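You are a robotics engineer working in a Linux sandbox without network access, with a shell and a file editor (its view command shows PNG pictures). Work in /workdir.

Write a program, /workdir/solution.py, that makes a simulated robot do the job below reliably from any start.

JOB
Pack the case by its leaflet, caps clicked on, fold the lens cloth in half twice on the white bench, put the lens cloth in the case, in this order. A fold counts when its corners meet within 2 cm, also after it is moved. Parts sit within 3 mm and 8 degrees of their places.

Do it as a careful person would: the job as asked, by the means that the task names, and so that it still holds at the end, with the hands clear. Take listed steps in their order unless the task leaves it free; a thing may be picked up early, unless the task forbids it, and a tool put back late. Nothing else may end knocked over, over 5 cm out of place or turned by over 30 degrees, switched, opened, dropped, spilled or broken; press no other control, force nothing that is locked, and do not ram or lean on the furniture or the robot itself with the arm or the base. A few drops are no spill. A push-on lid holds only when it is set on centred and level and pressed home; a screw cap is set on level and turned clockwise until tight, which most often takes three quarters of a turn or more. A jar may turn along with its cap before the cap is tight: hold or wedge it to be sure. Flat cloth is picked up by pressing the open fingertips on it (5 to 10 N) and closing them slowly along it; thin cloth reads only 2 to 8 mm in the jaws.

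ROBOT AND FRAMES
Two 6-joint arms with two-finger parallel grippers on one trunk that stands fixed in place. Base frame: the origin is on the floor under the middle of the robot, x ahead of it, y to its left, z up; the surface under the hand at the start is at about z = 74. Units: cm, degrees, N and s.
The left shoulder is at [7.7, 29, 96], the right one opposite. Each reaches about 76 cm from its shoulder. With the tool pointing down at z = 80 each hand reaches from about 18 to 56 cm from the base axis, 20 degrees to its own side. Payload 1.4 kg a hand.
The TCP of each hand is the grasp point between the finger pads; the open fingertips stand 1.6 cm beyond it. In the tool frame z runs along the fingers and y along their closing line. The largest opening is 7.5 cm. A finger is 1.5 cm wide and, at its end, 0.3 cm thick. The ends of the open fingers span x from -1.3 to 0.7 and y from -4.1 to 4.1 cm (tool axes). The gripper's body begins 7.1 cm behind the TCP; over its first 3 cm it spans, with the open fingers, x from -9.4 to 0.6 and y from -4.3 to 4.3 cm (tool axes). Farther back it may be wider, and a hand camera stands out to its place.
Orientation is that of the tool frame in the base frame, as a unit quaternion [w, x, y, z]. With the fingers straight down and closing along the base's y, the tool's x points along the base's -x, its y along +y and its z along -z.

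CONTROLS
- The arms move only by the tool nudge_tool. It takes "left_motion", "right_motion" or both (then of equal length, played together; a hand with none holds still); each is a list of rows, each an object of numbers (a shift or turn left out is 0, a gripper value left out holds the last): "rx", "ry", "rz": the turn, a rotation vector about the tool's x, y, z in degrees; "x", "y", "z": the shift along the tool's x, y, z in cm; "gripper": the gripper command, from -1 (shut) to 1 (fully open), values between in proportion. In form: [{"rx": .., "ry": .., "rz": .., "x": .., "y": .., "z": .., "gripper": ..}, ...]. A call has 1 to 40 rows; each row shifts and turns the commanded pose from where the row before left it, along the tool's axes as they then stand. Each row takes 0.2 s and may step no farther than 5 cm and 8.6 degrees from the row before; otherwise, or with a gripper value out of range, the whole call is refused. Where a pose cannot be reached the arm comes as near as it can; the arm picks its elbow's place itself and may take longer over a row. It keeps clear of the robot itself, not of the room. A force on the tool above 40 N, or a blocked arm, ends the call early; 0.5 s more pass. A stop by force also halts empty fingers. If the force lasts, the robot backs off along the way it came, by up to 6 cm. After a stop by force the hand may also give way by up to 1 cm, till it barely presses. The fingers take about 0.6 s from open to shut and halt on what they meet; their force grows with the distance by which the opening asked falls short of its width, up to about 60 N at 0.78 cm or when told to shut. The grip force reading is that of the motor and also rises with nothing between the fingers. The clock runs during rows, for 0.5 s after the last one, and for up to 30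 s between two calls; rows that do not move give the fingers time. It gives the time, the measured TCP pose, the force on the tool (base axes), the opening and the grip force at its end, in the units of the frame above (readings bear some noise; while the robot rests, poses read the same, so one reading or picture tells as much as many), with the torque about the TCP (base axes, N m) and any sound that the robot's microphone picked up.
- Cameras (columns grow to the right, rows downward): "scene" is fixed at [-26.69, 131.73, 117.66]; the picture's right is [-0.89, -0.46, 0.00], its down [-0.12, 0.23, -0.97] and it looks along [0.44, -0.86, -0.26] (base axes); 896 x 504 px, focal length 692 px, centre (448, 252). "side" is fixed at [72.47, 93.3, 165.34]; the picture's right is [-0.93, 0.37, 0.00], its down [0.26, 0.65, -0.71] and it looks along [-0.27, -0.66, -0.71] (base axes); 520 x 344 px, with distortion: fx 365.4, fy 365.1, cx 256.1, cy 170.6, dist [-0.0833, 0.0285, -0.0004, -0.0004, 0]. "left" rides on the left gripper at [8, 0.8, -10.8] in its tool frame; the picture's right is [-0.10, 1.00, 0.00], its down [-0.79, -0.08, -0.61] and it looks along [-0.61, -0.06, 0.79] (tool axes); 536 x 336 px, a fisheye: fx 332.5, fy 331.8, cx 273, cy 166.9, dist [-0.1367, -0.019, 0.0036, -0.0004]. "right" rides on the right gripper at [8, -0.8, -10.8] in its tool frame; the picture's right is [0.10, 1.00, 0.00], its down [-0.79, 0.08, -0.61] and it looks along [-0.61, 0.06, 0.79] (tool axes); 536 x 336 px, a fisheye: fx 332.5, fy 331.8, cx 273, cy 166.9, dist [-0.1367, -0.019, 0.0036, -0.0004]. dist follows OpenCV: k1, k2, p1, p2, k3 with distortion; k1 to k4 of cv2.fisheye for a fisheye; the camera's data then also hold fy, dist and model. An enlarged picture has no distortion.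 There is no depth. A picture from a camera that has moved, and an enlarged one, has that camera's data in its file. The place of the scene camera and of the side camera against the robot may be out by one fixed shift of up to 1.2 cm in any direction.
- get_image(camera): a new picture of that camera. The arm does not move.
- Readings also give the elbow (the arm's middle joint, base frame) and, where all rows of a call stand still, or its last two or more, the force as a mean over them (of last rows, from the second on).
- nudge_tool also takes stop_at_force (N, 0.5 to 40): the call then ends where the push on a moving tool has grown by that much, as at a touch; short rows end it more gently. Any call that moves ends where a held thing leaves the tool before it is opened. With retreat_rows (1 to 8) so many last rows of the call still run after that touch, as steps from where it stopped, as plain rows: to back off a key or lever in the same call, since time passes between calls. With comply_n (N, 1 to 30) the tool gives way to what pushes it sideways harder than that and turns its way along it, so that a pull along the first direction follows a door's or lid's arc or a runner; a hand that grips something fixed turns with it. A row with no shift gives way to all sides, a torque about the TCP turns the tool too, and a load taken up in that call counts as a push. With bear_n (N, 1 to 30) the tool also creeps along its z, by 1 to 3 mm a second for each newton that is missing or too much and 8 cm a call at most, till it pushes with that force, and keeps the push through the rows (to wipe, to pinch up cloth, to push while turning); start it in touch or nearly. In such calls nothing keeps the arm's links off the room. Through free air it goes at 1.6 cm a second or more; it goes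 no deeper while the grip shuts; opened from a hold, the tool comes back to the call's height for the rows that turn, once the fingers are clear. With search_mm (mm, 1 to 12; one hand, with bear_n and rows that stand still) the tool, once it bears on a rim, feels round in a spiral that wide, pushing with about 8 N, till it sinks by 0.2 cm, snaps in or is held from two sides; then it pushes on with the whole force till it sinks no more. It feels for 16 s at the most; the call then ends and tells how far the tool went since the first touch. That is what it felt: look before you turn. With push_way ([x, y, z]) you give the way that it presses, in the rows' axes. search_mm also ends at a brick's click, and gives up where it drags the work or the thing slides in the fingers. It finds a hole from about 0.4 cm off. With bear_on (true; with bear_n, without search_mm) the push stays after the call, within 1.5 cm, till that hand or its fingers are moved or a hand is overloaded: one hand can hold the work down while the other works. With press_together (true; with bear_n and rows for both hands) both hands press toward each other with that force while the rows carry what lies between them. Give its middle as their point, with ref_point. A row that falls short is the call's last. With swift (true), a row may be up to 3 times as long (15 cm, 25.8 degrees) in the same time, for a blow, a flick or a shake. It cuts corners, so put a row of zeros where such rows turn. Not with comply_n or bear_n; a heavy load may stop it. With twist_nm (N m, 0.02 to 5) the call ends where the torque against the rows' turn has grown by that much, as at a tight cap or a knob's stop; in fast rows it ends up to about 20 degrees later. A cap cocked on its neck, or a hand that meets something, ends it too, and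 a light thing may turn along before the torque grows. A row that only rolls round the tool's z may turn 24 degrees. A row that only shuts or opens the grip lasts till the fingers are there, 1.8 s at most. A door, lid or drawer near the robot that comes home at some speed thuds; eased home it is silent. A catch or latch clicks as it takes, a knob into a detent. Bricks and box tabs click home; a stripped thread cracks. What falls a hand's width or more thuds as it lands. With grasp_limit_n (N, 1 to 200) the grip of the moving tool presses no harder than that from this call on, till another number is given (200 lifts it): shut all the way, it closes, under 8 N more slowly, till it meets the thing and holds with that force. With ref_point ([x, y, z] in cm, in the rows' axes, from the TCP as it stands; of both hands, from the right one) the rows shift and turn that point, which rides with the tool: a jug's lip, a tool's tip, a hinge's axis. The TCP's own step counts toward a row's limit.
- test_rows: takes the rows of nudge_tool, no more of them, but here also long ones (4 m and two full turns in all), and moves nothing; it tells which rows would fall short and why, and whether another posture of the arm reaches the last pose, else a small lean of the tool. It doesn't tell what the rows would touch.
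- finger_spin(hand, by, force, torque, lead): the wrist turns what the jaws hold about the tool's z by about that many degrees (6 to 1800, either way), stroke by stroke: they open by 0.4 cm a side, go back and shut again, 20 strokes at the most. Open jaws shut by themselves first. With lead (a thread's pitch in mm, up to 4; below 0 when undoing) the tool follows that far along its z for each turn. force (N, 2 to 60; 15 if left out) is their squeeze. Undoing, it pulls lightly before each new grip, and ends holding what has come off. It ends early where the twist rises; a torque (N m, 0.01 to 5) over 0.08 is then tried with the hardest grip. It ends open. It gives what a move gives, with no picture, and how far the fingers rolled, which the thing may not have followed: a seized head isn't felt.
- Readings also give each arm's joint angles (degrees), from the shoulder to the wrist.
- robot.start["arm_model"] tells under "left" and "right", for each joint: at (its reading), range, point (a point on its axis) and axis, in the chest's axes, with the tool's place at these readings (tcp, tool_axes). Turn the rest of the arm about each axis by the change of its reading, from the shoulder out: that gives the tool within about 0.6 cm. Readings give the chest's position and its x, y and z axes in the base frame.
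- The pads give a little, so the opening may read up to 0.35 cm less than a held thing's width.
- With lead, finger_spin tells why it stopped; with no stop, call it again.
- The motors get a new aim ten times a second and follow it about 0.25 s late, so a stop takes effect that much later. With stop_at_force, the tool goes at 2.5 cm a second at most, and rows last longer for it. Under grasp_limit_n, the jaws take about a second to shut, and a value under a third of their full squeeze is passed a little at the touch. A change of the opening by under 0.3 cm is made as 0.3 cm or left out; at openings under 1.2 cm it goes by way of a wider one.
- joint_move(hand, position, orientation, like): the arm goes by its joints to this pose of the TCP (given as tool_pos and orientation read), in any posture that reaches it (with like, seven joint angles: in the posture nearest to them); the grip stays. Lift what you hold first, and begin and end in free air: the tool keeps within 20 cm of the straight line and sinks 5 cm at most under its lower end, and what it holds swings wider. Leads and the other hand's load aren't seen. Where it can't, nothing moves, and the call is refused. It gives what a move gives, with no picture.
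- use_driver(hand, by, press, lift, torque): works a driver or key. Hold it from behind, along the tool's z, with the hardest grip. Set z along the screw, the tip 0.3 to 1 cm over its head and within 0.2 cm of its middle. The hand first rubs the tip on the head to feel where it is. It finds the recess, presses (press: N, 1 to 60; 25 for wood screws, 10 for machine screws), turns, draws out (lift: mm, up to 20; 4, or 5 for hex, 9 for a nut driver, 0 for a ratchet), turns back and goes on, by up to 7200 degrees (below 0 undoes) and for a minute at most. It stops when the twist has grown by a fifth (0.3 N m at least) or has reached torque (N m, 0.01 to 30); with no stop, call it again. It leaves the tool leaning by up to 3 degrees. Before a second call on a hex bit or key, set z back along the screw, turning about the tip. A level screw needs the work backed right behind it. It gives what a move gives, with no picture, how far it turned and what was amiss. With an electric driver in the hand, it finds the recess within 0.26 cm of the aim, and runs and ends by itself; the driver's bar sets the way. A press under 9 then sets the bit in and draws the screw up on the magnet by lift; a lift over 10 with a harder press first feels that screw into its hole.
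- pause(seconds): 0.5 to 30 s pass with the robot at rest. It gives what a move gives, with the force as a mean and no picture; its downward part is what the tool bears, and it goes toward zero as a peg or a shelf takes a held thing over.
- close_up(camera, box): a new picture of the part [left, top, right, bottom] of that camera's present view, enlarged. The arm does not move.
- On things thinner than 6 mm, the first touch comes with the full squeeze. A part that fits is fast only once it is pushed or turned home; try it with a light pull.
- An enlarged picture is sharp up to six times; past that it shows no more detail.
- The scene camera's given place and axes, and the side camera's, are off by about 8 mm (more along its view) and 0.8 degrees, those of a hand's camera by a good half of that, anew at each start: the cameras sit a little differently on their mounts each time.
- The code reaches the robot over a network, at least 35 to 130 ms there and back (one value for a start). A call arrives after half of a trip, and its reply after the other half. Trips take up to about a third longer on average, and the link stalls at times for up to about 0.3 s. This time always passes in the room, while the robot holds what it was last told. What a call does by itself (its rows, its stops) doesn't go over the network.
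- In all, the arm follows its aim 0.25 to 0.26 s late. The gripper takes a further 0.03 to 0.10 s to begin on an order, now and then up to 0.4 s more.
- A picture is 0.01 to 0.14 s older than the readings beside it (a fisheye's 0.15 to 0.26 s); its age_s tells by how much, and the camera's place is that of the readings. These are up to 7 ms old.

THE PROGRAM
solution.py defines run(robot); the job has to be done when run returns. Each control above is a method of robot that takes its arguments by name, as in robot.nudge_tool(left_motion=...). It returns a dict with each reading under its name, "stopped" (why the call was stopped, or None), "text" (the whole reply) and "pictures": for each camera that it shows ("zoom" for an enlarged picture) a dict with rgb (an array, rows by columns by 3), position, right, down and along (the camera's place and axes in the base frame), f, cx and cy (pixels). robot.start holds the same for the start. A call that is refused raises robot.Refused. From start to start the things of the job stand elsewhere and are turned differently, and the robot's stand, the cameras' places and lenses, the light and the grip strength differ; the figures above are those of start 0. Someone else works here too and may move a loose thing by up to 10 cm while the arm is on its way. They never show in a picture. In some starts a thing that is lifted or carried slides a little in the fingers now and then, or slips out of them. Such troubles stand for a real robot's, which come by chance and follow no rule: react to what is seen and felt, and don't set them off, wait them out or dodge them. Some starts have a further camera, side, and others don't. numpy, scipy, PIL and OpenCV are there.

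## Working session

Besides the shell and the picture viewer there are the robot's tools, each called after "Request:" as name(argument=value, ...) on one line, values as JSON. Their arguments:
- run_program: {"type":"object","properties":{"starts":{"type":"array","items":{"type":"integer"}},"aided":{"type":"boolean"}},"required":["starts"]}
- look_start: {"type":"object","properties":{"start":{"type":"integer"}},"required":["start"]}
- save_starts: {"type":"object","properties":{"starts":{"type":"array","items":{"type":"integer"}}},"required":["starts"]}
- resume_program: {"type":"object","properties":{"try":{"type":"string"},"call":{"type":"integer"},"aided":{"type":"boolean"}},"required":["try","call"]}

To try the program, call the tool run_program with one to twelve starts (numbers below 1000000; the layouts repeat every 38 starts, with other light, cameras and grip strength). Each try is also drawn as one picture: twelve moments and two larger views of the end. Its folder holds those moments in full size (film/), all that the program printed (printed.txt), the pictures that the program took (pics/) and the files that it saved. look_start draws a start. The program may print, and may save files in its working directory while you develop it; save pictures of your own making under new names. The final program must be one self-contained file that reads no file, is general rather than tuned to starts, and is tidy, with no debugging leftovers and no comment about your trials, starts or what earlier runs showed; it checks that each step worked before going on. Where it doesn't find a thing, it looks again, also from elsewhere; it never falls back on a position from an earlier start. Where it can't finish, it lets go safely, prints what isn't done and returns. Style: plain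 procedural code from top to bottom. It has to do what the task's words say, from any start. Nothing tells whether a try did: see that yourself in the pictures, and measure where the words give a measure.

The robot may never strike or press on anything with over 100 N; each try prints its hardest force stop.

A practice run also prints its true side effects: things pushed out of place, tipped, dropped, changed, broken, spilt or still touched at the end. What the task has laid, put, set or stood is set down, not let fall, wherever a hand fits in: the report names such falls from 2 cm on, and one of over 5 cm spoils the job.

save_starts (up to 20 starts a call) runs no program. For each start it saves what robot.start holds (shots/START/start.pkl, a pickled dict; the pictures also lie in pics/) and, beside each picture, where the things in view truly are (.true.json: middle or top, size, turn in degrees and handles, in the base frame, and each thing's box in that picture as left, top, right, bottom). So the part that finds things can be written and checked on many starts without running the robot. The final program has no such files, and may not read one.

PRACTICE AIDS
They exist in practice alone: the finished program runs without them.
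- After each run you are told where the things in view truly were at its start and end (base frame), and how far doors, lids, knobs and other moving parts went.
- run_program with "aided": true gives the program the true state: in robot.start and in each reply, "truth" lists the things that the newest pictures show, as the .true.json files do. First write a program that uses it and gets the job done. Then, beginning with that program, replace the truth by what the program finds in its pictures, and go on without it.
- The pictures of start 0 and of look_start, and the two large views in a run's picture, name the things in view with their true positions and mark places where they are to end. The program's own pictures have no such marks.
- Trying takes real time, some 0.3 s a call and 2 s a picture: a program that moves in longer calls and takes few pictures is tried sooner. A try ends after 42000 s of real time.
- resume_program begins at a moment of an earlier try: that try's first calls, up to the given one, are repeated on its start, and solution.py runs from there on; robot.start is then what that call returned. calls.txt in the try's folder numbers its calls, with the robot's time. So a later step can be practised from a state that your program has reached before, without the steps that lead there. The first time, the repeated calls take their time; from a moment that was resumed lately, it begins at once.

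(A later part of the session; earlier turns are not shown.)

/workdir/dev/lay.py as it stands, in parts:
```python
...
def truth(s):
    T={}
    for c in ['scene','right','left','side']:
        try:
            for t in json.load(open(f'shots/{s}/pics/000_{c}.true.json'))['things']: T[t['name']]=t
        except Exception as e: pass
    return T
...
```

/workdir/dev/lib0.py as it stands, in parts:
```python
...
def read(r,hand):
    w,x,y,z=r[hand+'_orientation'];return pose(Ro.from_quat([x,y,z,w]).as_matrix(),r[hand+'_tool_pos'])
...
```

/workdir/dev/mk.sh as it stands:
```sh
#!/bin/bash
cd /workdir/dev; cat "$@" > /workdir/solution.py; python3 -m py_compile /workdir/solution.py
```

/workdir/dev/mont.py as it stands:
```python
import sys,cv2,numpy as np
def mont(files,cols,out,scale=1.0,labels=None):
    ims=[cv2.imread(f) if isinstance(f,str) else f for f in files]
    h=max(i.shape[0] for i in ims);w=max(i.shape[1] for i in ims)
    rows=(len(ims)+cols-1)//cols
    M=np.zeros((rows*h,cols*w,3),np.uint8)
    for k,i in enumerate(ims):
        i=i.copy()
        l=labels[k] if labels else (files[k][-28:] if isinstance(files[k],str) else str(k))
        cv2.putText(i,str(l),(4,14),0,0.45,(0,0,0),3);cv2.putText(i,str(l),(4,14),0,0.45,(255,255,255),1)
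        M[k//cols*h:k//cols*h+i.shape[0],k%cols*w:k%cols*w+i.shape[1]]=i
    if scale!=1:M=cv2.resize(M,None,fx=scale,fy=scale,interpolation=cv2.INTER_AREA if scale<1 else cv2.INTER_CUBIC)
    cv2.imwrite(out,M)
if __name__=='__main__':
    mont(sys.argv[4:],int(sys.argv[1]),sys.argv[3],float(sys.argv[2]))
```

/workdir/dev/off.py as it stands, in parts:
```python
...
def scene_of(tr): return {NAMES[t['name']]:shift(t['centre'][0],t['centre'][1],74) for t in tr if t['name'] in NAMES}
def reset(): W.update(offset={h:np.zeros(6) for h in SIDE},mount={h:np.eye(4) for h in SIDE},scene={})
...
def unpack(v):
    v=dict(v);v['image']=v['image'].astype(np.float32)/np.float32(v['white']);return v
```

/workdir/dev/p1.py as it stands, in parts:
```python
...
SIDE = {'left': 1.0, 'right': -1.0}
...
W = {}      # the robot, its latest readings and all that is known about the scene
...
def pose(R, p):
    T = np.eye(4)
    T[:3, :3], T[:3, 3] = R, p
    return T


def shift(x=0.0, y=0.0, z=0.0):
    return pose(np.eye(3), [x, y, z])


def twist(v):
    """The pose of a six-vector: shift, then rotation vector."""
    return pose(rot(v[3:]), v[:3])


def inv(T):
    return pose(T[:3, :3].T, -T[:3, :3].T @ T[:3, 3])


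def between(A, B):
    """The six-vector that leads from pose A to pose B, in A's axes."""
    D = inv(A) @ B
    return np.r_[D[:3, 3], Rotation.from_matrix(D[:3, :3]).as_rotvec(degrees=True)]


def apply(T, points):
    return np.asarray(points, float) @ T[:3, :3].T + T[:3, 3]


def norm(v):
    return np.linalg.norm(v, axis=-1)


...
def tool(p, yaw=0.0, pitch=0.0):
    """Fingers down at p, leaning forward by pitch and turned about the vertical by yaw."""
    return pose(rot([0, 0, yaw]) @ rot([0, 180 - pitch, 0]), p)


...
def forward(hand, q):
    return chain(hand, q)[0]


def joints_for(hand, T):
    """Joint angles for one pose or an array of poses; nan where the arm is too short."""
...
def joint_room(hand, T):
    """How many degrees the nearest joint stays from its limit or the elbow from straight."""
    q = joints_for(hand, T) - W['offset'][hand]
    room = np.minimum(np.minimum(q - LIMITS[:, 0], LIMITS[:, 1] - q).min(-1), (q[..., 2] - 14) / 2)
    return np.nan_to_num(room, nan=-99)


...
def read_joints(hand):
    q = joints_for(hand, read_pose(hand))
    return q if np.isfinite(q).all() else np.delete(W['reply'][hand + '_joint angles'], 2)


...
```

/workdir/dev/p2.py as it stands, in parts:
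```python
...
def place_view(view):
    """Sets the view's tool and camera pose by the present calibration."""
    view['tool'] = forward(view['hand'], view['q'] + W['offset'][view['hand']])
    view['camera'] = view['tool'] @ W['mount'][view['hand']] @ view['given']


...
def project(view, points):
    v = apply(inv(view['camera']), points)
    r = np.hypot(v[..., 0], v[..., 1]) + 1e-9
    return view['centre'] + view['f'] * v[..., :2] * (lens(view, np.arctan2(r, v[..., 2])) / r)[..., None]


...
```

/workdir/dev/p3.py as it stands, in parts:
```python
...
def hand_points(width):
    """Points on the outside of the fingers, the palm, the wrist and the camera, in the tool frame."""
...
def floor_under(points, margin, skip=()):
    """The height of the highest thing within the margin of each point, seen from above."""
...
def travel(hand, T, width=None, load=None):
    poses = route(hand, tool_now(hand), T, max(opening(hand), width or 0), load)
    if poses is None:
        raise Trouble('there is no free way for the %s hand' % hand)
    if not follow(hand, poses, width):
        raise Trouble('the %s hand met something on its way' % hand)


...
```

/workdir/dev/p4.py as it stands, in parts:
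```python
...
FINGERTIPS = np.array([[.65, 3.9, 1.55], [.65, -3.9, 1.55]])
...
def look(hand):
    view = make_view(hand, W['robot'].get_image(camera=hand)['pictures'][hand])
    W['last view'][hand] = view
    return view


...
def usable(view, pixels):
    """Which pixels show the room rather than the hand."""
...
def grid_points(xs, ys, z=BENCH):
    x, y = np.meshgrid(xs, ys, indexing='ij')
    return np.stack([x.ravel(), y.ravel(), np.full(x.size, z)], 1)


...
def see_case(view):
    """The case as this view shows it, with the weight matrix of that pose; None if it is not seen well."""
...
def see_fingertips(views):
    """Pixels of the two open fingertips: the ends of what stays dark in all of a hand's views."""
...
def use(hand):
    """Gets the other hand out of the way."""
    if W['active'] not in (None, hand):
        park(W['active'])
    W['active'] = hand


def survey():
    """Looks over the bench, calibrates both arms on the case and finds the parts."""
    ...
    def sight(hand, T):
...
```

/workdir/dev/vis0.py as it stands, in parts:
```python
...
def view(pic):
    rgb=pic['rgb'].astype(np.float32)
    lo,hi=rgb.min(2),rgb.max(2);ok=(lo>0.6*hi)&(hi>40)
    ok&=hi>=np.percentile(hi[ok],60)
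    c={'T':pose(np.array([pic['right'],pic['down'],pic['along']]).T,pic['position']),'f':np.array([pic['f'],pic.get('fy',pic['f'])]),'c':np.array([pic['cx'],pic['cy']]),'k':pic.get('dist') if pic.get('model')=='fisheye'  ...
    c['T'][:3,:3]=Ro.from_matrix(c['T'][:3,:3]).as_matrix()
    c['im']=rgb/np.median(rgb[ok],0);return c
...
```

```bash
cd /workdir; cat > dev/t13.py <<'E'
import sys;sys.path.insert(0,'dev')
exec(open('dev/off.py').read())
from scipy.optimize import least_squares
out=pickle.load(open('dev/sight.pkl','rb'))
reset()
OFF=[];MNT=[]
for s,(rows,case,tips) in out.items():
  for hi,h in enumerate(SIDE):
    R=[r for r in rows if r[0]['hand']==h]
    roots=[np.linalg.cholesky(np.linalg.inv(np.linalg.inv(i)+np.diag([.07]*3+[.2]*3)**2)).T for _,_,i in R]
    def f(x,det=False):
        W['offset'][h]=x[:6];W['mount'][h]=twist(x[6:]);g=[]
        for (v,seen,_),root in zip(R,roots):
            place_view(v);g.append(root@between(seen,inv(v['camera'])@case))
        if det: return norm(np.array(g))
        return np.r_[np.ravel(g),x[:6]/15,x[6:]/.6]
    x=least_squares(f,np.zeros(12)).x
    r=f(x,True);v=tips[hi][0];place_view(v)
    q=joints_for(h,tool([38,10*SIDE[h],80],-25*SIDE[h],0))
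    print(s,h[0],x[:6],x[6:],r.round(1),'tip',(tips[hi][1]-project(v,apply(v['tool'],FINGERTIPS))).ravel().round(1),between(forward(h,q),forward(h,q+x[:6])).round(1))
E
python3 dev/t13.py
```

```text
6 l [-0.96  2.36 -1.3   1.87 -0.64 -1.29] [-0.61  0.13 -1.    0.23 -0.8  -0.01] [3.3 4.3 3.4 1.4 3.4 5.7] tip [ 3.2 11.5 -3.9 12.5] [0.6 0.6 0.9 0.4 3.  0.3]
6 r [-0.45  0.88 -0.35  0.06  0.05  0.48] [ 0.11  0.08 -0.03  0.09 -0.59 -0.01] [1.7 2.2 2.6 2.5 2.2 2.3] tip [8.7 6.6 3.6 4.3] [ 0.  -0.3  0.4  0.1  0.6  0.9]
30 l [ 0.5   1.25 -0.68 -0.41  1.89  0.63] [ 0.19  0.24 -0.4  -0.05 -0.74 -0.02] [3.4 2.4 4.7 0.9 2.7 3.  3.1] tip [ 4.8  1.9 -2.1  1.1] [-0.3  0.1  0.6 -1.9 -0.1 -0.1]
30 r [ 0.29 -1.12  1.82 -2.86  1.1   0.13] [ 0.82  0.17 -0.75  0.43 -0.62 -0.01] [2.9 1.4 2.6 3.4 4.3 3.  3.8] tip [ 8.2  1.1  2.2 -0.2] [-0.4 -0.1  0.1  0.9 -2.3 -0.1]
1 l [ 1.02  0.12  0.91 -1.67  2.77 -1.55] [-0.6  -0.33  0.28  0.03 -0.06  0.03] [5.1 3.8 3.1 2.5 1.9 2.4 3.6] tip [-0.1  8.2 -6.5  8.4] [-0.1  0.2  0.5 -2.7 -0.9  2.6]
1 r [-1.1   1.76 -1.15  2.42 -1.01 -3.39] [-0.15  0.53 -0.51  0.79 -1.06 -0.05] [9.7 4.2 5.8 5.5 5.  4.9 7.6] tip [ 4.9 13.5  2.3 14.7] [ 0.7 -0.8  0.5 -0.8  3.1 -2.3]
18 l [-0.03  1.92 -1.24  1.48  1.03 -2.78] [ 0.36  0.33 -0.89  0.36 -0.01 -0.02] [3.6 1.2 2.4 2.1 3.1 3.  1.3] tip [ 5.1 10.3 -0.6 10.8] [ 0.3  0.6  0.7 -1.2  2.1  2.8]
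18 r [-2.7   6.13 -5.14 10.27 -3.08 -4.24] [-1.11  0.58 -1.18  0.82 -0.71 -0.05] [ 6.8 13.5 10.7 17.  11.7 12.5] tip [ 4.9 23.   7.5 23.2] [ 2.7 -1.4  1.  -2.5 11.4 -1.2]
66 l [-0.03  0.71  0.55 -0.6   0.67 -0.96] [ 0.26 -0.24 -0.77 -0.14 -0.52  0.02] [4.  1.8 3.9 1.1 3.1 1.5 2.3 3.3] tip [ 3.6  6.4 -2.8  8. ] [ 0.3  0.3  0.7 -0.7  0.6  0.9]
66 r [ 0.15 -1.11  1.74 -2.65  0.47  0.82] [ 0.47  0.47 -0.32  0.01 -0.59 -0.03] [2.  1.  1.8 2.6 3.5 2.7 3.2] tip [ 5.8  1.6 -0.4  1.7] [-0.3  0.1  0.   0.2 -2.1  0.7]
53 l [-1.08  2.06 -1.26  2.66 -0.64 -0.47] [ 1.19 -0.17 -1.43 -0.01  0.01  0.01] [6.1 1.7 2.5 2.7 4.  2.7 6.  2. ] tip [ 6.3 10.4  1.9 11. ] [ 0.9  0.6  0.6  0.3  3.5 -0.6]
53 r [-0.23  1.19 -0.43  0.68  1.55  0.99] [-0.21  0.65 -0.28 -0.1  -0.71 -0.05] [2.4 2.7 3.2 2.2 2.  3.5] tip [8.8 9.7 3.9 9.1] [ 0.3 -0.6  0.6  1.7  1.3  1.2]
70 l [ 0.48 -0.24  0.74 -1.26  1.68 -2.72] [ 1.36 -0.36 -0.79 -0.51 -0.6   0.03] [5.8 3.  4.4 2.1 3.  3.4 4.4 2.8] tip [-1.2  1.6 -5.3  1.9] [-0.2  0.4  0.2 -1.6 -0.9  3.2]
70 r [-1.02  2.96 -2.85  3.65 -0.43 -1.71] [-0.32  0.52  0.16 -0.24  0.12 -0.04] [ 3.5 10.8  5.4  6.8  2.6  4.6  7.6  2.7] tip [ 6.3 11.4  3.3 10.2] [ 0.5 -0.7  0.6 -0.1  3.8 -0.7]
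```

```bash
cd /workdir; cat > dev/t13.py <<'E'
import sys;sys.path.insert(0,'dev')
exec(open('dev/off.py').read())
from scipy.optimize import least_squares
out=pickle.load(open('dev/sight.pkl','rb'))
reset()
for s,(rows,case,tips) in out.items():
  st=pickle.load(open(f'shots/{s%38}/start.pkl','rb'));W['reply']=st
  for hi,h in enumerate(SIDE):
    R=[r for r in rows if r[0]['hand']==h]
    roots=[np.linalg.cholesky(np.linalg.inv(np.linalg.inv(i)+np.diag([.07]*3+[.2]*3)**2)).T for _,_,i in R]
    def f(x,det=False):
        W['offset'][h]=x[:6];W['mount'][h]=twist(x[6:12]);g=[]
        for (v,seen,_),root in zip(R,roots):
            place_view(v);g.append(root@between(seen,inv(shift(*x[12:])@v['camera'])@case))
        if det: return norm(np.array(g))
        return np.r_[np.ravel(g),x[:6]/15,x[6:12]/.4,x[12:]/5]
    x=least_squares(f,np.zeros(15)).x
    r=f(x,True);v=tips[hi][0];place_view(v)
    q=read_joints(h)
    print(s,h[0],x[:6].round(1),x[6:12].round(1),x[12:].round(1),r.round(1),'tip',(tips[hi][1]-project(v,apply(v['tool'],FINGERTIPS))).ravel().round(1),(forward(h,q+x[:6])[:3,3]+x[12:]-forward(h,q)[:3,3]).round(1), abs(q-np.delete(st[h+'_joint angles'],2)).max().round(1))
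E
python3 dev/t13.py
```

```text
6 l [-0.9  2.7 -0.   0.7 -0.6 -1.2] [-0.2  0.  -0.3  0.2 -1.  -0. ] [0.3 0.  1.7] [3.  4.  3.2 1.2 3.8 5.2] tip [-2.1 -2.9 -4.2 -1.8] [0.2 0.5 0.4] 0.1
6 r [-0.5  0.3 -1.   1.1  0.2  0.4] [ 0.1  0.1 -0.3 -0.1 -0.5 -0. ] [ 0.1  0.1 -1. ] [1.7 2.1 2.1 2.  2.1 1.7] tip [10.  11.2  2.3  8.6] [ 0.2 -0.2 -0.7] 0.0
30 l [ 0.3  1.9 -0.4 -1.4  2.   0.5] [ 0.2  0.3 -0.2  0.  -0.6 -0. ] [-0.4  0.   0.9] [3.2 2.2 4.2 1.5 2.8 2.8 3.3] tip [ 4.4 -0.2 -0.6 -1. ] [ 0.4 -0.3 -0.3] 0.1
30 r [ 0.1 -0.2  2.  -4.   1.  -0.1] [ 0.7  0.1 -0.5  0.4 -0.6 -0. ] [-0.5  0.1  0.8] [3.  2.  3.1 1.9 1.7 3.  1.5] tip [ 5.2  0.4  1.9 -0.7] [ 0.3 -0.  -0.1] 0.0
1 l [ 0.4 -0.4 -0.  -0.2  3.1 -2. ] [-0.6 -0.1  0.1  0.4 -0.1  0. ] [-0.4 -0.8 -0.9] [5.1 3.5 2.  2.2 1.5 1.4 2.4] tip [ 5.7 10.8 -2.6 11.2] [ 0.  -0.1 -0.8] 0.1
1 r [-0.5 -0.  -0.1  3.5 -0.8 -3. ] [ 0.4  0.4 -0.6  0.6 -1.2 -0. ] [ 1.4  0.2 -0.8] [2.8 2.3 3.4 4.7 1.8 2.8 2.2] tip [ 6.1  5.3 -0.3  5.8] [ 0.3 -0.8 -0.4] 0.0
18 l [ 0.1  1.4 -0.4  1.4  0.9 -2.7] [ 0.5  0.3 -0.7  0.3 -0.2 -0. ] [ 0.4 -0.1  0.2] [3.4 0.8 2.9 1.4 2.4 2.5 1.7] tip [ 4.4  5.9 -0.7  6.4] [ 0.3  0.5 -0.3] 0.0
18 r [ -0.7  -0.2 -14.1  25.   -2.8  -2.4] [-0.2  0.6 -2.1  0.9 -0.2 -0. ] [ 3.  -0.9 -8.3] [3.8 2.3 3.4 4.6 5.8 1.3] tip [12.5 14.9  2.8 14. ] [-2.4 -1.7 -0.8] 0.1
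66 l [ 0.1  0.8  1.1 -1.   0.7 -0.8] [ 0.4 -0.2 -0.5 -0.  -0.6  0. ] [ 0.2 -0.2  0.6] [3.8 1.2 3.9 1.3 2.7 1.6 2.1 3.1] tip [ 3.9  0.7 -1.3  2.4] [ 0.3  0.  -0.4] 0.1
66 r [ 0.  -0.5  1.9 -3.4  0.4  0.7] [ 0.3  0.4 -0.2  0.  -0.6 -0. ] [-0.4  0.   0.5] [2.2 0.6 2.3 1.7 1.1 2.5 1.8] tip [ 3.6  2.2 -0.4  2.5] [ 0.2 -0.1 -0.3] 0.1
53 l [-0.6  1.  -0.5  3.4 -0.7 -0.1] [ 1.6 -0.2 -1.2 -0.1 -0.4  0. ] [ 1.1 -0.1 -0.1] [4.2 1.2 3.8 1.2 1.9 2.5 3.4 2.3] tip [ 4.4  1.1 -0.4  1.8] [ 0.2  0.7 -0.2] 0.1
53 r [0.  0.1 0.5 0.9 1.6 1.3] [-0.1  0.5 -0.4 -0.1 -0.8 -0. ] [ 0.6  0.2 -0.3] [2.1 1.7 2.3 2.4 1.  1.7] tip [ 6.2  7.9 -0.6  7.3] [ 0.4 -0.4 -0.5] 0.1
70 l [-0.2 -1.3  0.8  0.   2.  -3.2] [ 1.4 -0.  -1.1 -0.1 -0.8  0. ] [-0.  -1.2 -1.1] [5.6 2.5 2.3 2.2 1.1 2.5 2.1 1.6] tip [ 6.   4.4 -0.8  5.3] [ 0.  -0.2 -0.8] 0.1
70 r [-0.7  0.9 -1.7  5.  -0.9 -1.5] [ 0.   0.3 -0.3  0.1 -0.4 -0. ] [ 1.5  0.2 -1.3] [2.7 3.6 3.  3.7 4.1 3.6 2.3 3.7] tip [ 5.9  9.3 -3.   8.3] [ 0.2 -0.4 -0.6] 0.1
```

```bash
cd /workdir/dev; cat > x2.py <<'E'
import pickle,os,time,traceback
np.set_printoptions(precision=2,suppress=True,linewidth=180)
def begin(robot):
    W.update({'robot':robot,'reply':robot.start,'scene':{},'offset':{h:np.zeros(6) for h in SIDE},'mount':{h:np.eye(4) for h in SIDE},'command':{},'squeeze':{h:200 for h in SIDE},'heard':'','last view':{},'open view':{},'active':None})
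def pack_view(v):
    v={k:a for k,a in v.items() if k not in('free','hulls')};v['image']=(v['image']*v['white']).round().astype(np.uint8);return v
def run(robot):
    begin(robot)
    V=survey();rng=np.random.default_rng(0);rows=[]
    case=W['scene']['case'];aim=apply(case,[[0,7,1],[0,0,1]])
    try:
      for hand in ('left','right'):
        use(hand);P=[];view=W['open view'][hand]
        while len(P)<34:
            T=tool(case[:3,3]+rng.uniform([-30,-25,14],[0,35,26]),rng.uniform(-100,100),rng.uniform(-25,55))
            if joint_room(hand,T)<6 or T[1,3]*SIDE[hand]<-22: continue
            pts=apply(case,grid_points([-7,0,7],[-12,-4,4,9,14],1));u=project(view,apply(view['tool']@inv(T),pts))
            c=apply(T,hand_points(7.5))
            if usable(view,u).mean()>.65 and norm(apply(T,[8,0,-11])-aim[0])<36 and (c[:,2]>floor_under(c,4)+3).all(): P.append(T)
        while P:
            q=read_joints(hand);T=P.pop(int(np.argmin([norm(joints_for(hand,T)-q) for T in P])))
            try: travel(hand,T)
            except Trouble: continue
            v=look(hand);V.append(v);v['cmd']=W['command'][hand]
    except Exception: print(traceback.format_exc()[-400:])
    pickle.dump(([pack_view(v) for v in V],{k:W[k] for k in('scene','offset','mount')},robot.start['arm_model']),open('d.pkl','wb'))
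E
./mk.sh p1.py p2.py p3.py p4.py x2.py
```

```text
(no output)
```

Request:
run_program(starts=[18,1,70])

```text
start 18: the program ran to its end; ended at 226 s after 173 calls; force stops 0; side effects: none; picture: runs/015_start18/film.png
truly, at the start (base frame, cm): polish tin middle [61.3, -48.3, 75.6], turned 81.0 degrees; eye loupe middle [51.2, -50.2, 75.8], turned -34.0 degrees; lens brush middle [43.2, -26.4, 77.8], turned -151.0 degrees; dust blower middle [53.2, -42.0, 78.6], turned 102.0 degrees; swab tube middle [41.1, -11.2, 77.5], turned -82.0 degrees; lens cleaner middle [38.7, -1.2, 78.1], turned 98.0 degrees; cleaner cap middle [33.5, 9.9, 75.3], turned -111.0 degrees; swab cap middle [34.7, -15.6, 74.7], turned 168.0 degrees; polish cap middle [36.3, -23.3, 74.6], turned 179.0 degrees; lens cloth middle [55.4, 23.5, 74.0], its own corners [[39.3, 36.5, 74.1], [42.3, 8.5, 74.1], [70.6, 11.0, 74.1], [67.6, 39.0, 74.1]], 100% lying open; white bench top [64.0, -1.5, 74.0], turned -90.0 degrees; case top [58.0, -25.9, 74.5], turned -90.0 degrees; blue case middle [58.0, -19.5, 75.2], turned -90.0 degrees
truly, at the end (base frame, cm): polish tin middle [61.3, -48.3, 75.6], turned 81.0 degrees; eye loupe middle [51.2, -50.2, 75.8], turned -34.0 degrees; lens brush middle [43.2, -26.4, 77.8], turned -151.0 degrees; dust blower middle [53.2, -42.0, 78.6], turned 102.0 degrees; swab tube middle [41.1, -11.2, 77.5], turned -82.0 degrees; lens cleaner middle [38.7, -1.2, 78.1], turned 98.0 degrees; cleaner cap middle [33.5, 9.9, 75.3], turned -111.0 degrees; swab cap middle [34.7, -15.6, 74.7], turned 168.0 degrees; polish cap middle [36.3, -23.3, 74.6], turned 179.0 degrees; lens cloth middle [55.4, 23.5, 74.0], its own corners [[39.3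, 36.5, 74.1], [42.3, 8.5, 74.1], [70.6, 11.0, 74.1], [67.6, 39.0, 74.1]], 100% lying open; white bench top [64.0, -1.5, 74.0], turned -90.0 degrees; case top [58.0, -25.9, 74.5], turned -90.0 degrees; blue case middle [58.0, -19.5, 75.2], turned -90.0 degrees; leaflet middle [86.0, -16.7, 87.3], turned -91.0 degrees

start 1: the program ran to its end; ended at 239 s after 176 calls; force stops 0; side effects: none; picture: runs/015_start1/film.png
truly, at the start (base frame, cm): polish tin middle [42.4, -23.5, 75.6], turned -41.0 degrees; eye loupe middle [42.0, -5.8, 75.8], turned 174.0 degrees; lens brush middle [38.9, 3.0, 77.8], turned -133.0 degrees; dust blower middle [56.3, -32.6, 78.6], turned 122.0 degrees; swab tube middle [37.0, 11.0, 77.5], turned -70.0 degrees; lens cleaner middle [44.4, 10.0, 78.1], turned 159.0 degrees; cleaner cap middle [44.2, 3.6, 75.3], turned 179.0 degrees; swab cap middle [35.8, -3.3, 74.7], turned -80.0 degrees; polish cap middle [31.0, -17.2, 74.6], turned -64.0 degrees; lens cloth middle [51.8, 36.0, 74.0], its own corners [[31.9, 41.8, 74.1], [45.4, 17.2, 74.1], [70.5, 30.3, 74.1], [57.1, 55.0, 74.1]], 100% lying open; white bench top [64.0, 8.5, 74.0], turned -90.0 degrees; case top [58.0, -15.9, 74.5], turned -90.0 degrees; blue case middle [58.0, -9.5, 75.2], turned -90.0 degrees
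truly, at the end (base frame, cm): polish tin middle [42.4, -23.5, 75.6], turned -41.0 degrees; eye loupe middle [42.0, -5.8, 75.8], turned 174.0 degrees; lens brush middle [38.9, 3.0, 77.8], turned -133.0 degrees; dust blower middle [56.3, -32.6, 78.6], turned 122.0 degrees; swab tube middle [37.0, 11.0, 77.5], turned -70.0 degrees; lens cleaner middle [44.4, 10.0, 78.1], turned 159.0 degrees; cleaner cap middle [44.2, 3.6, 75.3], turned 179.0 degrees; swab cap middle [35.8, -3.3, 74.7], turned -80.0 degrees; polish cap middle [31.0, -17.2, 74.6], turned -64.0 degrees; lens cloth middle [51.8, 36.0, 74.0], its own corners [[31.9, 41.8, 74.1], [45.4, 17.2, 74.1], [70.5, 30.3, 74.1], [57.1, 55.0, 74.1]], 100% lying open; white bench top [64.0, 8.5, 74.0], turned -90.0 degrees; case top [58.0, -15.9, 74.5], turned -90.0 degrees; blue case middle [58.0, -9.5, 75.2], turned -90.0 degrees; leaflet middle [81.6, -6.2, 87.3], turned -94.0 degrees

start 70: the program ran to its end; ended at 244 s after 176 calls; force stops 0; side effects: none; picture: runs/015_start70/film.png
truly, at the start (base frame, cm): polish tin middle [41.6, -33.9, 75.6], turned -5.0 degrees; eye loupe middle [52.6, -34.5, 75.8], turned 4.0 degrees; lens brush middle [45.0, -6.5, 77.8], turned -9.0 degrees; dust blower middle [44.0, -24.6, 78.6], turned -57.0 degrees; swab tube middle [35.5, -24.6, 77.5], turned 35.0 degrees; lens cleaner middle [59.0, 5.3, 78.1], turned 174.0 degrees; cleaner cap middle [47.2, 4.3, 75.3], turned -125.0 degrees; swab cap middle [36.9, -13.1, 74.7], turned 117.0 degrees; polish cap middle [46.2, -16.9, 74.6], turned 167.0 degrees; lens cloth middle [58.4, 30.7, 74.0], its own corners [[44.4, 45.8, 74.1], [43.3, 17.7, 74.1], [71.6, 16.1, 74.1], [72.7, 44.2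, 74.1]], 100% lying open; white bench top [69.0, 3.5, 74.0], turned -90.0 degrees; case top [63.0, -20.9, 74.5], turned -90.0 degrees; blue case middle [63.0, -14.5, 75.2], turned -90.0 degrees
truly, at the end (base frame, cm): polish tin middle [41.6, -33.9, 75.6], turned -5.0 degrees; eye loupe middle [52.6, -34.5, 75.8], turned 4.0 degrees; lens brush middle [45.0, -6.5, 77.8], turned -9.0 degrees; dust blower middle [44.0, -24.6, 78.6], turned -57.0 degrees; swab tube middle [35.5, -24.6, 77.5], turned 35.0 degrees; lens cleaner middle [59.0, 5.3, 78.1], turned 174.0 degrees; cleaner cap middle [47.2, 4.3, 75.3], turned -125.0 degrees; swab cap middle [36.9, -13.1, 74.7], turned 117.0 degrees; polish cap middle [46.2, -16.9, 74.6], turned 167.0 degrees; lens cloth middle [58.4, 30.7, 74.0], its own corners [[44.4, 45.8, 74.1], [43.3, 17.7, 74.1], [71.6, 16.1, 74.1], [72.7, 44.2, 74.1]], 100% lying open; white bench top [69.0, 3.5, 74.0], turned -90.0 degrees; case top [63.0, -20.9, 74.5], turned -90.0 degrees; blue case middle [63.0, -14.5, 75.2], turned -90.0 degrees
```

```bash
cd /workdir; cat > dev/t14.py <<'E'
import sys;sys.path.insert(0,'dev')
exec(open('dev/off.py').read())
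from lay import truth
out={}
for s in (18,1,70):
    V,K,am=pickle.load(open(f'runs/015_start{s}/d.pkl','rb'))
    W.update(K);V=[unpack(v) for v in V]
    tr=scene_of(truth(s%38).values())
    fix=K['scene']['case']@inv(tr['case'])
    W['scene']={n:fix@T for n,T in tr.items()}
    rows=[]
    for v in V:
        place_view(v);r=see_case(v)
        if r and np.sqrt(np.diag(np.linalg.inv(r[1])))[3:].max()<.4: rows.append(({k:v.get(k) for k in('hand','q','given','cmd')},inv(v['camera'])@r[0],r[1]))
    print(s,len(V),len(rows))
    out[s]=(rows,tr['case'],[({k:v[k] for k in('hand','q','given','f','centre','dist')},see_fingertips([u for u in V if u['hand']==h])) for h in SIDE for v in [[u for u in V if u['hand']==h][0]]])
pickle.dump(out,open('dev/sight2.pkl','wb'))
E
python3 dev/t14.py
cat > dev/t15.py <<'E'
import sys;sys.path.insert(0,'dev')
exec(open('dev/off.py').read())
from scipy.optimize import least_squares
out=pickle.load(open('dev/sight2.pkl','rb'))
def model(kind,h,q,x):
    off=x[:6]
    if kind=='off': return forward(h,q+off)
    if kind=='shift': return shift(*x[12:15])@forward(h,q+off)
    if kind=='rigid': return shift(40,0,80)@twist(x[12:18])@shift(-40,0,-80)@forward(h,q+off)
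    if kind=='gain': return forward(h,q+off+x[12:18]*(q-[20,25,90,50,90,0])/30)
    if kind=='rotonly':
        A,B=forward(h,q),forward(h,q+off);return pose(B[:3,:3],A[:3,3]+x[15]*(B[:3,3]-A[:3,3])+x[12:15])
    if kind=='affine':
        A,B=forward(h,q),forward(h,q+off);return pose(B[:3,:3],B[:3,3]+x[12:15]+x[15:24].reshape(3,3)@(A[:3,3]-[40,0,85])/20)
for s,(rows,case,tips) in out.items():
  for hi,h in enumerate(SIDE):
    R=[r for r in rows if r[0]['hand']==h]
    roots=[np.linalg.cholesky(np.linalg.inv(np.linalg.inv(i)+np.diag([.07]*3+[.2]*3)**2)).T for _,_,i in R]
    print(s,h,len(R))
    for kind,n in (('off',12),('shift',15),('rigid',18),('gain',18),('rotonly',16),('affine',24)):
        def f(x,det=False):
            g=[root@between(seen,inv(model(kind,h,v['q'],x)@twist(x[6:12])@v['given'])@case) for (v,seen,_),root in zip(R,roots)]
            if det: return norm(np.array(g))
            return np.r_[np.ravel(g),x[:6]/15,x[6:12]/.5,x[12:]/5]
        x=least_squares(f,np.zeros(n),loss='soft_l1',f_scale=2).x
        r=f(x,True)
        print('   ',kind,np.median(r).round(1),r.max().round(1),x[:6].round(1),x[6:12].round(1),x[12:].round(1))
E
python3 dev/t15.py
```

```text
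18 84 78
1 85 80
70 85 80
18 left 40
    off 3.5 11.1 [-0.3  1.5 -1.4  1.7  0.9 -3.1] [ 0.5  0.1 -0.5  0.5  0.3 -0. ] []
    shift 2.9 10.5 [-0.2  0.2 -0.2  2.   0.8 -3. ] [ 0.6  0.2 -0.6  0.5  0.1 -0. ] [ 0.6 -0.3 -0.4]
    rigid 2.3 10.2 [-0.2  1.7 -0.5  2.1  0.4 -2.8] [ 0.5  0.2 -0.8  0.4  0.2 -0. ] [ 0.9 -0.5  0.3 -0.3 -1.5 -0.1]
    gain 3.0 10.6 [ 0.1  2.  -1.9  1.9  0.8 -3.1] [ 0.5  0.2 -0.6  0.4  0.1 -0. ] [-0.5 -0.2 -0.1 -0.2 -0.1  0. ]
    rotonly 2.9 10.4 [ 0.   0.5 -0.1  1.6  0.8 -2.9] [ 0.5 -0.  -0.6  0.3  0.2  0. ] [ 0.9 -0.4  0.1  1.6]
    affine 2.0 10.6 [-0.3  0.1 -0.1  1.9  0.9 -3.3] [ 0.5  0.2 -0.6  0.5  0.2 -0. ] [ 0.3 -0.5 -0.5 -0.2  0.   0.4 -0.3 -0.3  0.3 -0.1  0.5 -0.1]
18 right 38
    off 11.2 26.4 [-1.5  4.9 -9.1 14.6 -2.1 -3. ] [-0.1  0.2  0.7  0.2  0.3 -0. ] []
    shift 8.1 17.4 [-0.1  0.1 -9.  19.6 -2.1 -1.7] [ 0.2  0.3 -0.5  0.3  0.1 -0. ] [ 2.7 -0.7 -4.3]
    rigid 8.2 17.7 [-1.2 -0.  -9.  19.6 -2.2 -1.7] [ 0.1  0.3 -0.5  0.3  0.1 -0. ] [ 2.1 -0.1 -4.4 -0.2  0.1  1. ]
    gain 8.9 18.1 [-1.5  6.5 -9.7 13.8 -1.8 -2.8] [ 0.   0.1 -0.1 -0.1 -0.  -0. ] [-1.3 -2.4 -1.2 -0.4 -0.6 -0.1]
    rotonly 8.0 16.9 [-0.1  0.6 -8.3 18.4 -2.1 -1.7] [ 0.1  0.3 -0.5  0.3  0.1 -0. ] [ 2.8 -0.6 -3.9  1.1]
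    affine 3.9 17.6 [-0.3  0.2 -8.4 18.8 -2.1 -2. ] [ 0.1 -0.  -0.8  0.4  0.2 -0. ] [ 2.4 -1.  -4.3 -1.8  0.2  3.2  0.9 -0.   0.9  0.1 -0.1 -0.3]
1 left 40
    off 3.3 8.1 [ 1.  -0.1  0.3 -1.   2.6 -1.8] [-0.4 -0.2  0.6  0.1  0.1  0. ] []
    shift 2.8 8.0 [ 0.4 -0.2  0.6 -1.   2.7 -2.2] [-0.5 -0.2  0.5  0.3  0.   0. ] [-0.2 -0.6 -0. ]
    rigid 2.1 7.5 [ 0.7  0.9  0.2 -1.   2.5 -2.1] [-0.5 -0.1  0.4  0.4  0.2  0. ] [-0.  -0.5  0.4 -0.1 -1.   0.2]
    gain 2.6 6.9 [ 1.  -0.2  0.3 -0.9  2.6 -1.8] [-0.5 -0.2  0.8  0.   0.1  0. ] [-0.2 -0.1 -0.3 -0.4 -0.2 -0. ]
    rotonly 2.5 7.7 [ 0.6 -0.3  1.4 -1.9  2.9 -2. ] [-0.5 -0.   0.5  0.3  0.1  0. ] [-0.  -0.4 -0.   0.5]
    affine 2.3 6.2 [ 0.3 -0.2  0.5 -1.   2.8 -2.3] [-0.5 -0.2  0.5  0.4  0.1  0. ] [-0.4 -0.6 -0.3 -0.1  0.   0.3 -0.1 -0.2  0.2 -0.1  0.3  0.2]
1 right 40
    off 5.6 16.2 [-0.6  1.4 -1.5  2.5 -0.3 -3.1] [ 0.2  0.4 -0.1  0.2 -0.3 -0. ] []
    shift 3.2 10.0 [-0.   0.1  0.2  2.6 -0.3 -2.5] [ 0.4  0.2 -0.2  0.2 -0.6 -0. ] [ 1.2  0.1 -0.1]
    rigid 2.6 8.7 [-0.6  2.3 -0.4  2.7 -0.6 -2.6] [ 0.3  0.2 -0.4  0.3 -0.3 -0. ] [ 1.2  0.4  0.8  0.5 -1.9  0.4]
    gain 3.6 9.4 [-0.3  2.6 -2.8  2.8 -0.2 -2.8] [ 0.3  0.2 -0.4  0.1 -0.4 -0. ] [-0.8 -0.3  0.  -0.1  0.1 -0.1]
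    rotonly 3.0 9.4 [-0.1  0.5  0.   2.3 -0.3 -2.5] [ 0.3  0.3 -0.3  0.2 -0.5 -0. ] [1.3 0.1 0.2 1.4]
    affine 2.7 9.2 [-0.4 -0.2  0.6  2.2 -0.2 -2.8] [ 0.4  0.2 -0.2  0.1 -0.4 -0. ] [ 1.   0.1 -0.3 -0.3 -0.2 -0.2  0.1 -0.4  0.2 -0.2 -0.3  0.1]
70 left 41
    off 4.1 13.8 [ 0.7 -0.3  0.9 -1.2  2.  -2.6] [ 1.3 -0.3 -0.7 -0.2 -0.5  0. ] []
    shift 3.9 13.0 [ 0.3 -0.7  1.1 -1.   2.1 -2.8] [ 1.3 -0.3 -0.8 -0.1 -0.6  0. ] [-0.1 -0.4 -0.2]
    rigid 2.5 15.8 [ 0.4  1.5  0.6 -1.3  1.8 -2.6] [ 1.2 -0.2 -0.8  0.  -0.3  0. ] [ 0.1 -0.4  1.  -0.4 -1.7  0.1]
    gain 3.6 13.9 [ 0.8 -0.6  0.7 -1.   2.  -2.5] [ 1.3 -0.3 -0.5 -0.3 -0.6  0. ] [-0.3  0.  -0.2 -0.3 -0.1  0. ]
    rotonly 3.6 13.1 [ 0.7  6.8 -9.7  2.1  2.3 -2.5] [ 1.2 -0.  -0.8 -0.  -0.4  0. ] [ 0.2 -0.3 -0.4 -0.1]
    affine 2.8 14.4 [ 0.3 -0.2  1.2 -1.8  2.2 -2.8] [ 1.3 -0.3 -0.5 -0.  -0.4  0. ] [-0.1 -0.2  0.4 -0.4  0.  -0.5 -0.2 -0.2 -0.1 -0.1  0.4  0.1]
70 right 39
    off 5.7 14.5 [-0.8  1.9 -2.5  3.7 -0.4 -1.6] [-0.1  0.4  0.8 -0.4  0.8 -0. ] []
    shift 3.4 9.7 [-0.3  0.8 -0.4  3.3 -0.4 -1.1] [ 0.2  0.3  0.5 -0.4  0.3 -0. ] [ 1.3 -0.   0.1]
    rigid 2.6 9.5 [-0.8  2.5 -0.7  3.3 -0.7 -1.1] [ 0.   0.3  0.3 -0.4  0.5 -0. ] [ 1.3  0.3  0.7  0.2 -1.6  0.4]
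    gain 3.7 8.0 [-0.7  3.6 -4.   4.1 -0.3 -1.4] [-0.1  0.3  0.2 -0.5  0.6 -0. ] [-0.9 -0.1  0.3  0.   0.  -0.1]
    rotonly 3.2 9.5 [-0.2  0.9 -0.3  3.1 -0.4 -1. ] [ 0.   0.3  0.4 -0.3  0.4 -0. ] [1.5 0.1 0.3 1.4]
    affine 2.7 9.6 [-0.6  0.7 -0.6  3.4 -0.3 -1.4] [ 0.1  0.3  0.5 -0.4  0.5 -0. ] [ 1.1 -0.2 -0.3 -0.2 -0.   0.2  0.2 -0.4 -0.  -0.1 -0.2  0.1]
```

```bash
cd /workdir; cat > dev/t16.py <<'E'
import sys;sys.path.insert(0,'dev')
exec(open('dev/off.py').read())
out=pickle.load(open('dev/sight2.pkl','rb'))
rows,case,tips=out[18];h='right';M=twist(np.array([.15,.1,-.6,.35,.15,0]))
L=[]
for v,seen,info in rows:
    if v['hand']!=h: continue
    T=case@inv(seen)@inv(v['given'])@inv(M);R=forward(h,v['q']);d=between(R,T)
    a=np.radians(v['q'][0]);B=np.array([[np.cos(a),np.sin(a),0],[-np.sin(a),np.cos(a),0],[0,0,1]])
    L.append(np.r_[v['q'],R[:3,3],joints_for(h,T)-v['q'],B@R[:3,:3]@d[:3],B@R[:3,:3]@d[3:]])
L=np.array(L);L=L[np.argsort(L[:,1])]
for l in L: print(' '.join(f'{a:4.0f}' for a in l[:9]),'|',' '.join(f'{a:5.1f}' for a in l[9:15]),'|',' '.join(f'{a:5.1f}' for a in l[15:]))
E
python3 dev/t16.py
```

```text
  23   -3  132   15  114   41   39  -20   91 |  -4.5   7.9  -6.0   7.0  -4.5  -6.1 |  -0.7  -1.8  -2.6   1.3  11.1   2.6
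  33   -1  132   17  135   64   39  -19   91 |  -5.4   6.6  -4.4   3.7  -4.6  -8.6 |  -0.7  -2.2  -2.5   1.6  11.7   2.3
  28    6  121   10   98   10   43  -12   92 |  -3.9   7.2  -7.0   9.9  -4.3  -5.2 |  -0.8  -1.9  -2.7   0.6  10.7   2.9
  21    8  119   14  102   22   44  -17   91 |  -3.6   7.7  -7.6   9.7  -4.0  -4.9 |  -0.6  -1.7  -2.6   1.0  10.8   2.7
  25    9  110   32  117   55   44  -17   93 |  -3.4   7.4  -7.5   9.1  -3.3  -5.4 |  -0.8  -1.6  -2.2   1.4  11.3   2.5
   6   10  113   37   90   -7   40  -27   90 |  -1.0   8.0  -8.8  11.0  -1.9  -2.8 |  -0.6  -0.2  -0.9   1.2  10.2   2.2
  18   11  109   45   81  111   41  -12   93 |  -3.5   7.7  -7.7  10.7  -2.3  -5.2 |  -0.8  -1.6  -1.7   1.7   9.8   2.0
   9   15  109   19  107   30   50  -26   92 |  -1.6   7.4  -8.7  11.4  -3.0  -3.5 |  -0.7  -0.6  -2.4   0.9  11.1   2.8
  29   15   99   37   90   -5   43  -11   94 |  -3.8   7.6  -8.9  12.1  -3.2  -5.3 |  -1.1  -2.2  -1.6   1.2  10.6   2.3
   8   18   88   52  103   44   48  -25   97 |  -1.4   7.1  -8.3  11.3  -2.5  -3.3 |  -1.4  -0.4  -1.5   1.5  10.8   2.5
  20   19   86   44   92    2   48  -15   97 |  -2.5   7.2  -9.0  12.5  -2.8  -3.9 |  -1.3  -1.3  -1.6   1.1  10.6   2.3
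  30   24   89   41  120   63   49  -11   94 |  -3.1   7.6  -9.3  11.0  -2.8  -4.9 |  -1.1  -1.8  -2.2   1.3  11.7   1.9
   1   25   96   15   86   -8   57  -29   92 |  -0.4   5.7  -7.6  12.5  -1.9  -2.0 |  -1.4   0.0  -2.5   0.4  10.4   2.3
  17   26   79   57  108   70   49  -18   95 |  -1.8   6.8  -9.0  12.3  -2.4  -3.6 |  -1.8  -0.7  -1.3   1.7  11.2   2.1
  37   26   96   55  105  -56   39  -14   89 |  -4.1   6.7  -8.6  11.4  -1.7  -6.0 |  -1.1  -2.3  -0.4   2.4  10.9   1.7
  26   28   88   34   86  -14   48   -9   91 |  -2.7   6.3  -8.9  13.5  -2.7  -4.1 |  -1.8  -1.6  -1.6   1.0  10.6   2.2
  45   31   79   52  132   80   45   -2   94 |  -4.3   5.6  -6.7   8.6  -3.0  -7.2 |  -1.8  -2.7  -2.0   2.0  12.1   1.8
  -1   31   82   67   83   42   44  -26   91 |  -0.9   6.9  -9.8  13.3  -2.0  -2.7 |  -1.4  -0.2   0.5   2.3  10.0   1.6
  37   32   73   46  114   53   49   -3   95 |  -3.2   6.8  -9.5  12.5  -3.0  -5.0 |  -1.9  -2.1  -2.0   1.2  11.7   2.3
  14   32   79   59   97  -77   50  -26   92 |  -1.2   6.2  -8.7  12.9  -2.2  -2.7 |  -1.8  -0.3  -1.0   2.0  10.7   1.6
  28   33   81   42  106   48   49   -9   90 |  -2.6   6.4  -8.9  12.7  -2.6  -4.1 |  -2.0  -1.5  -1.6   1.4  11.2   2.0
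   5   35   68   47   82  -26   57  -26   95 |  -0.5   5.8  -8.5  13.4  -1.9  -2.1 |  -2.3  -0.0  -1.6   0.9  10.4   2.1
  13   37   73   59   86   93   51  -14   92 |  -1.3   5.6  -7.8  12.9  -1.7  -2.9 |  -2.4  -0.6  -1.0   1.5  10.4   1.8
  20   37   74   59   92    6   46  -16   89 |  -1.9   6.4  -9.5  13.6  -2.0  -3.3 |  -2.1  -1.0  -0.0   2.0  10.5   1.5
  32   37   61   68  120   87   49   -8   96 |  -2.3   7.2 -10.2  13.0  -2.1  -3.6 |  -2.3  -1.3  -1.6   1.9  11.8   1.2
   5   38   68   59   85  -66   54  -28   92 |  -0.8   5.9  -9.0  13.9  -2.1  -2.3 |  -2.4  -0.1  -0.9   1.7  10.5   1.7
  26   38   70   49  105   51   52   -9   91 |  -1.8   6.1  -8.9  13.3  -2.2  -3.5 |  -2.4  -1.0  -1.5   1.3  11.3   2.1
   3   42   64   56   93    9   54  -27   91 |  -1.0   6.4 -10.1  14.6  -2.3  -2.3 |  -2.6  -0.3  -0.7   1.8  10.9   1.8
  20   45   51   77   89   40   47  -11   94 |  -1.6   6.7 -10.8  14.6  -1.7  -2.9 |  -2.7  -0.8  -0.0   1.8  10.5   1.4
  12   45   57   67   92   -8   52  -22   91 |  -0.8   6.6 -10.5  14.8  -1.9  -2.3 |  -2.7  -0.2  -0.2   1.7  10.9   1.8
  17   48   50   62   94   17   55  -15   92 |  -1.1   6.3 -10.4  15.0  -2.3  -2.8 |  -3.1  -0.4  -0.8   1.7  11.0   2.2
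  47   48   57   70  131  103   45    1   90 |  -3.6   6.0  -9.3  11.4  -2.2  -6.2 |  -2.5  -2.3  -1.2   2.6  12.0   1.2
  23   48   50   66  101   64   53   -9   92 |  -1.3   6.2  -9.9  14.5  -2.2  -3.0 |  -3.3  -0.6  -1.0   1.8  11.3   1.9
  29   48   53   67   96   95   50   -2   91 |  -2.1   5.8  -9.4  14.4  -2.1  -3.5 |  -3.2  -1.1  -0.9   1.9  11.1   1.6
  17   49   48   76  103  -67   54  -23   94 |  -0.4   5.3  -8.4  13.4  -2.0  -2.1 |  -2.7   0.1  -0.7   2.0  10.8   1.7
  25   50   45   66   99   47   53   -7   93 |  -1.4   6.2 -10.2  14.8  -2.1  -2.7 |  -3.4  -0.8  -1.1   1.5  11.2   1.7
   8   51   45   73   95  -69   57  -29   92 |  -0.2   6.2 -10.4  15.1  -2.1  -1.7 |  -3.0   0.4  -0.8   1.9  11.0   1.7
  37   59   28   76  100   59   48    3   93 |  -1.5   nan   nan   nan  -2.4  -2.7 |  -4.0  -0.7  -0.9   2.0  11.5   1.6
```

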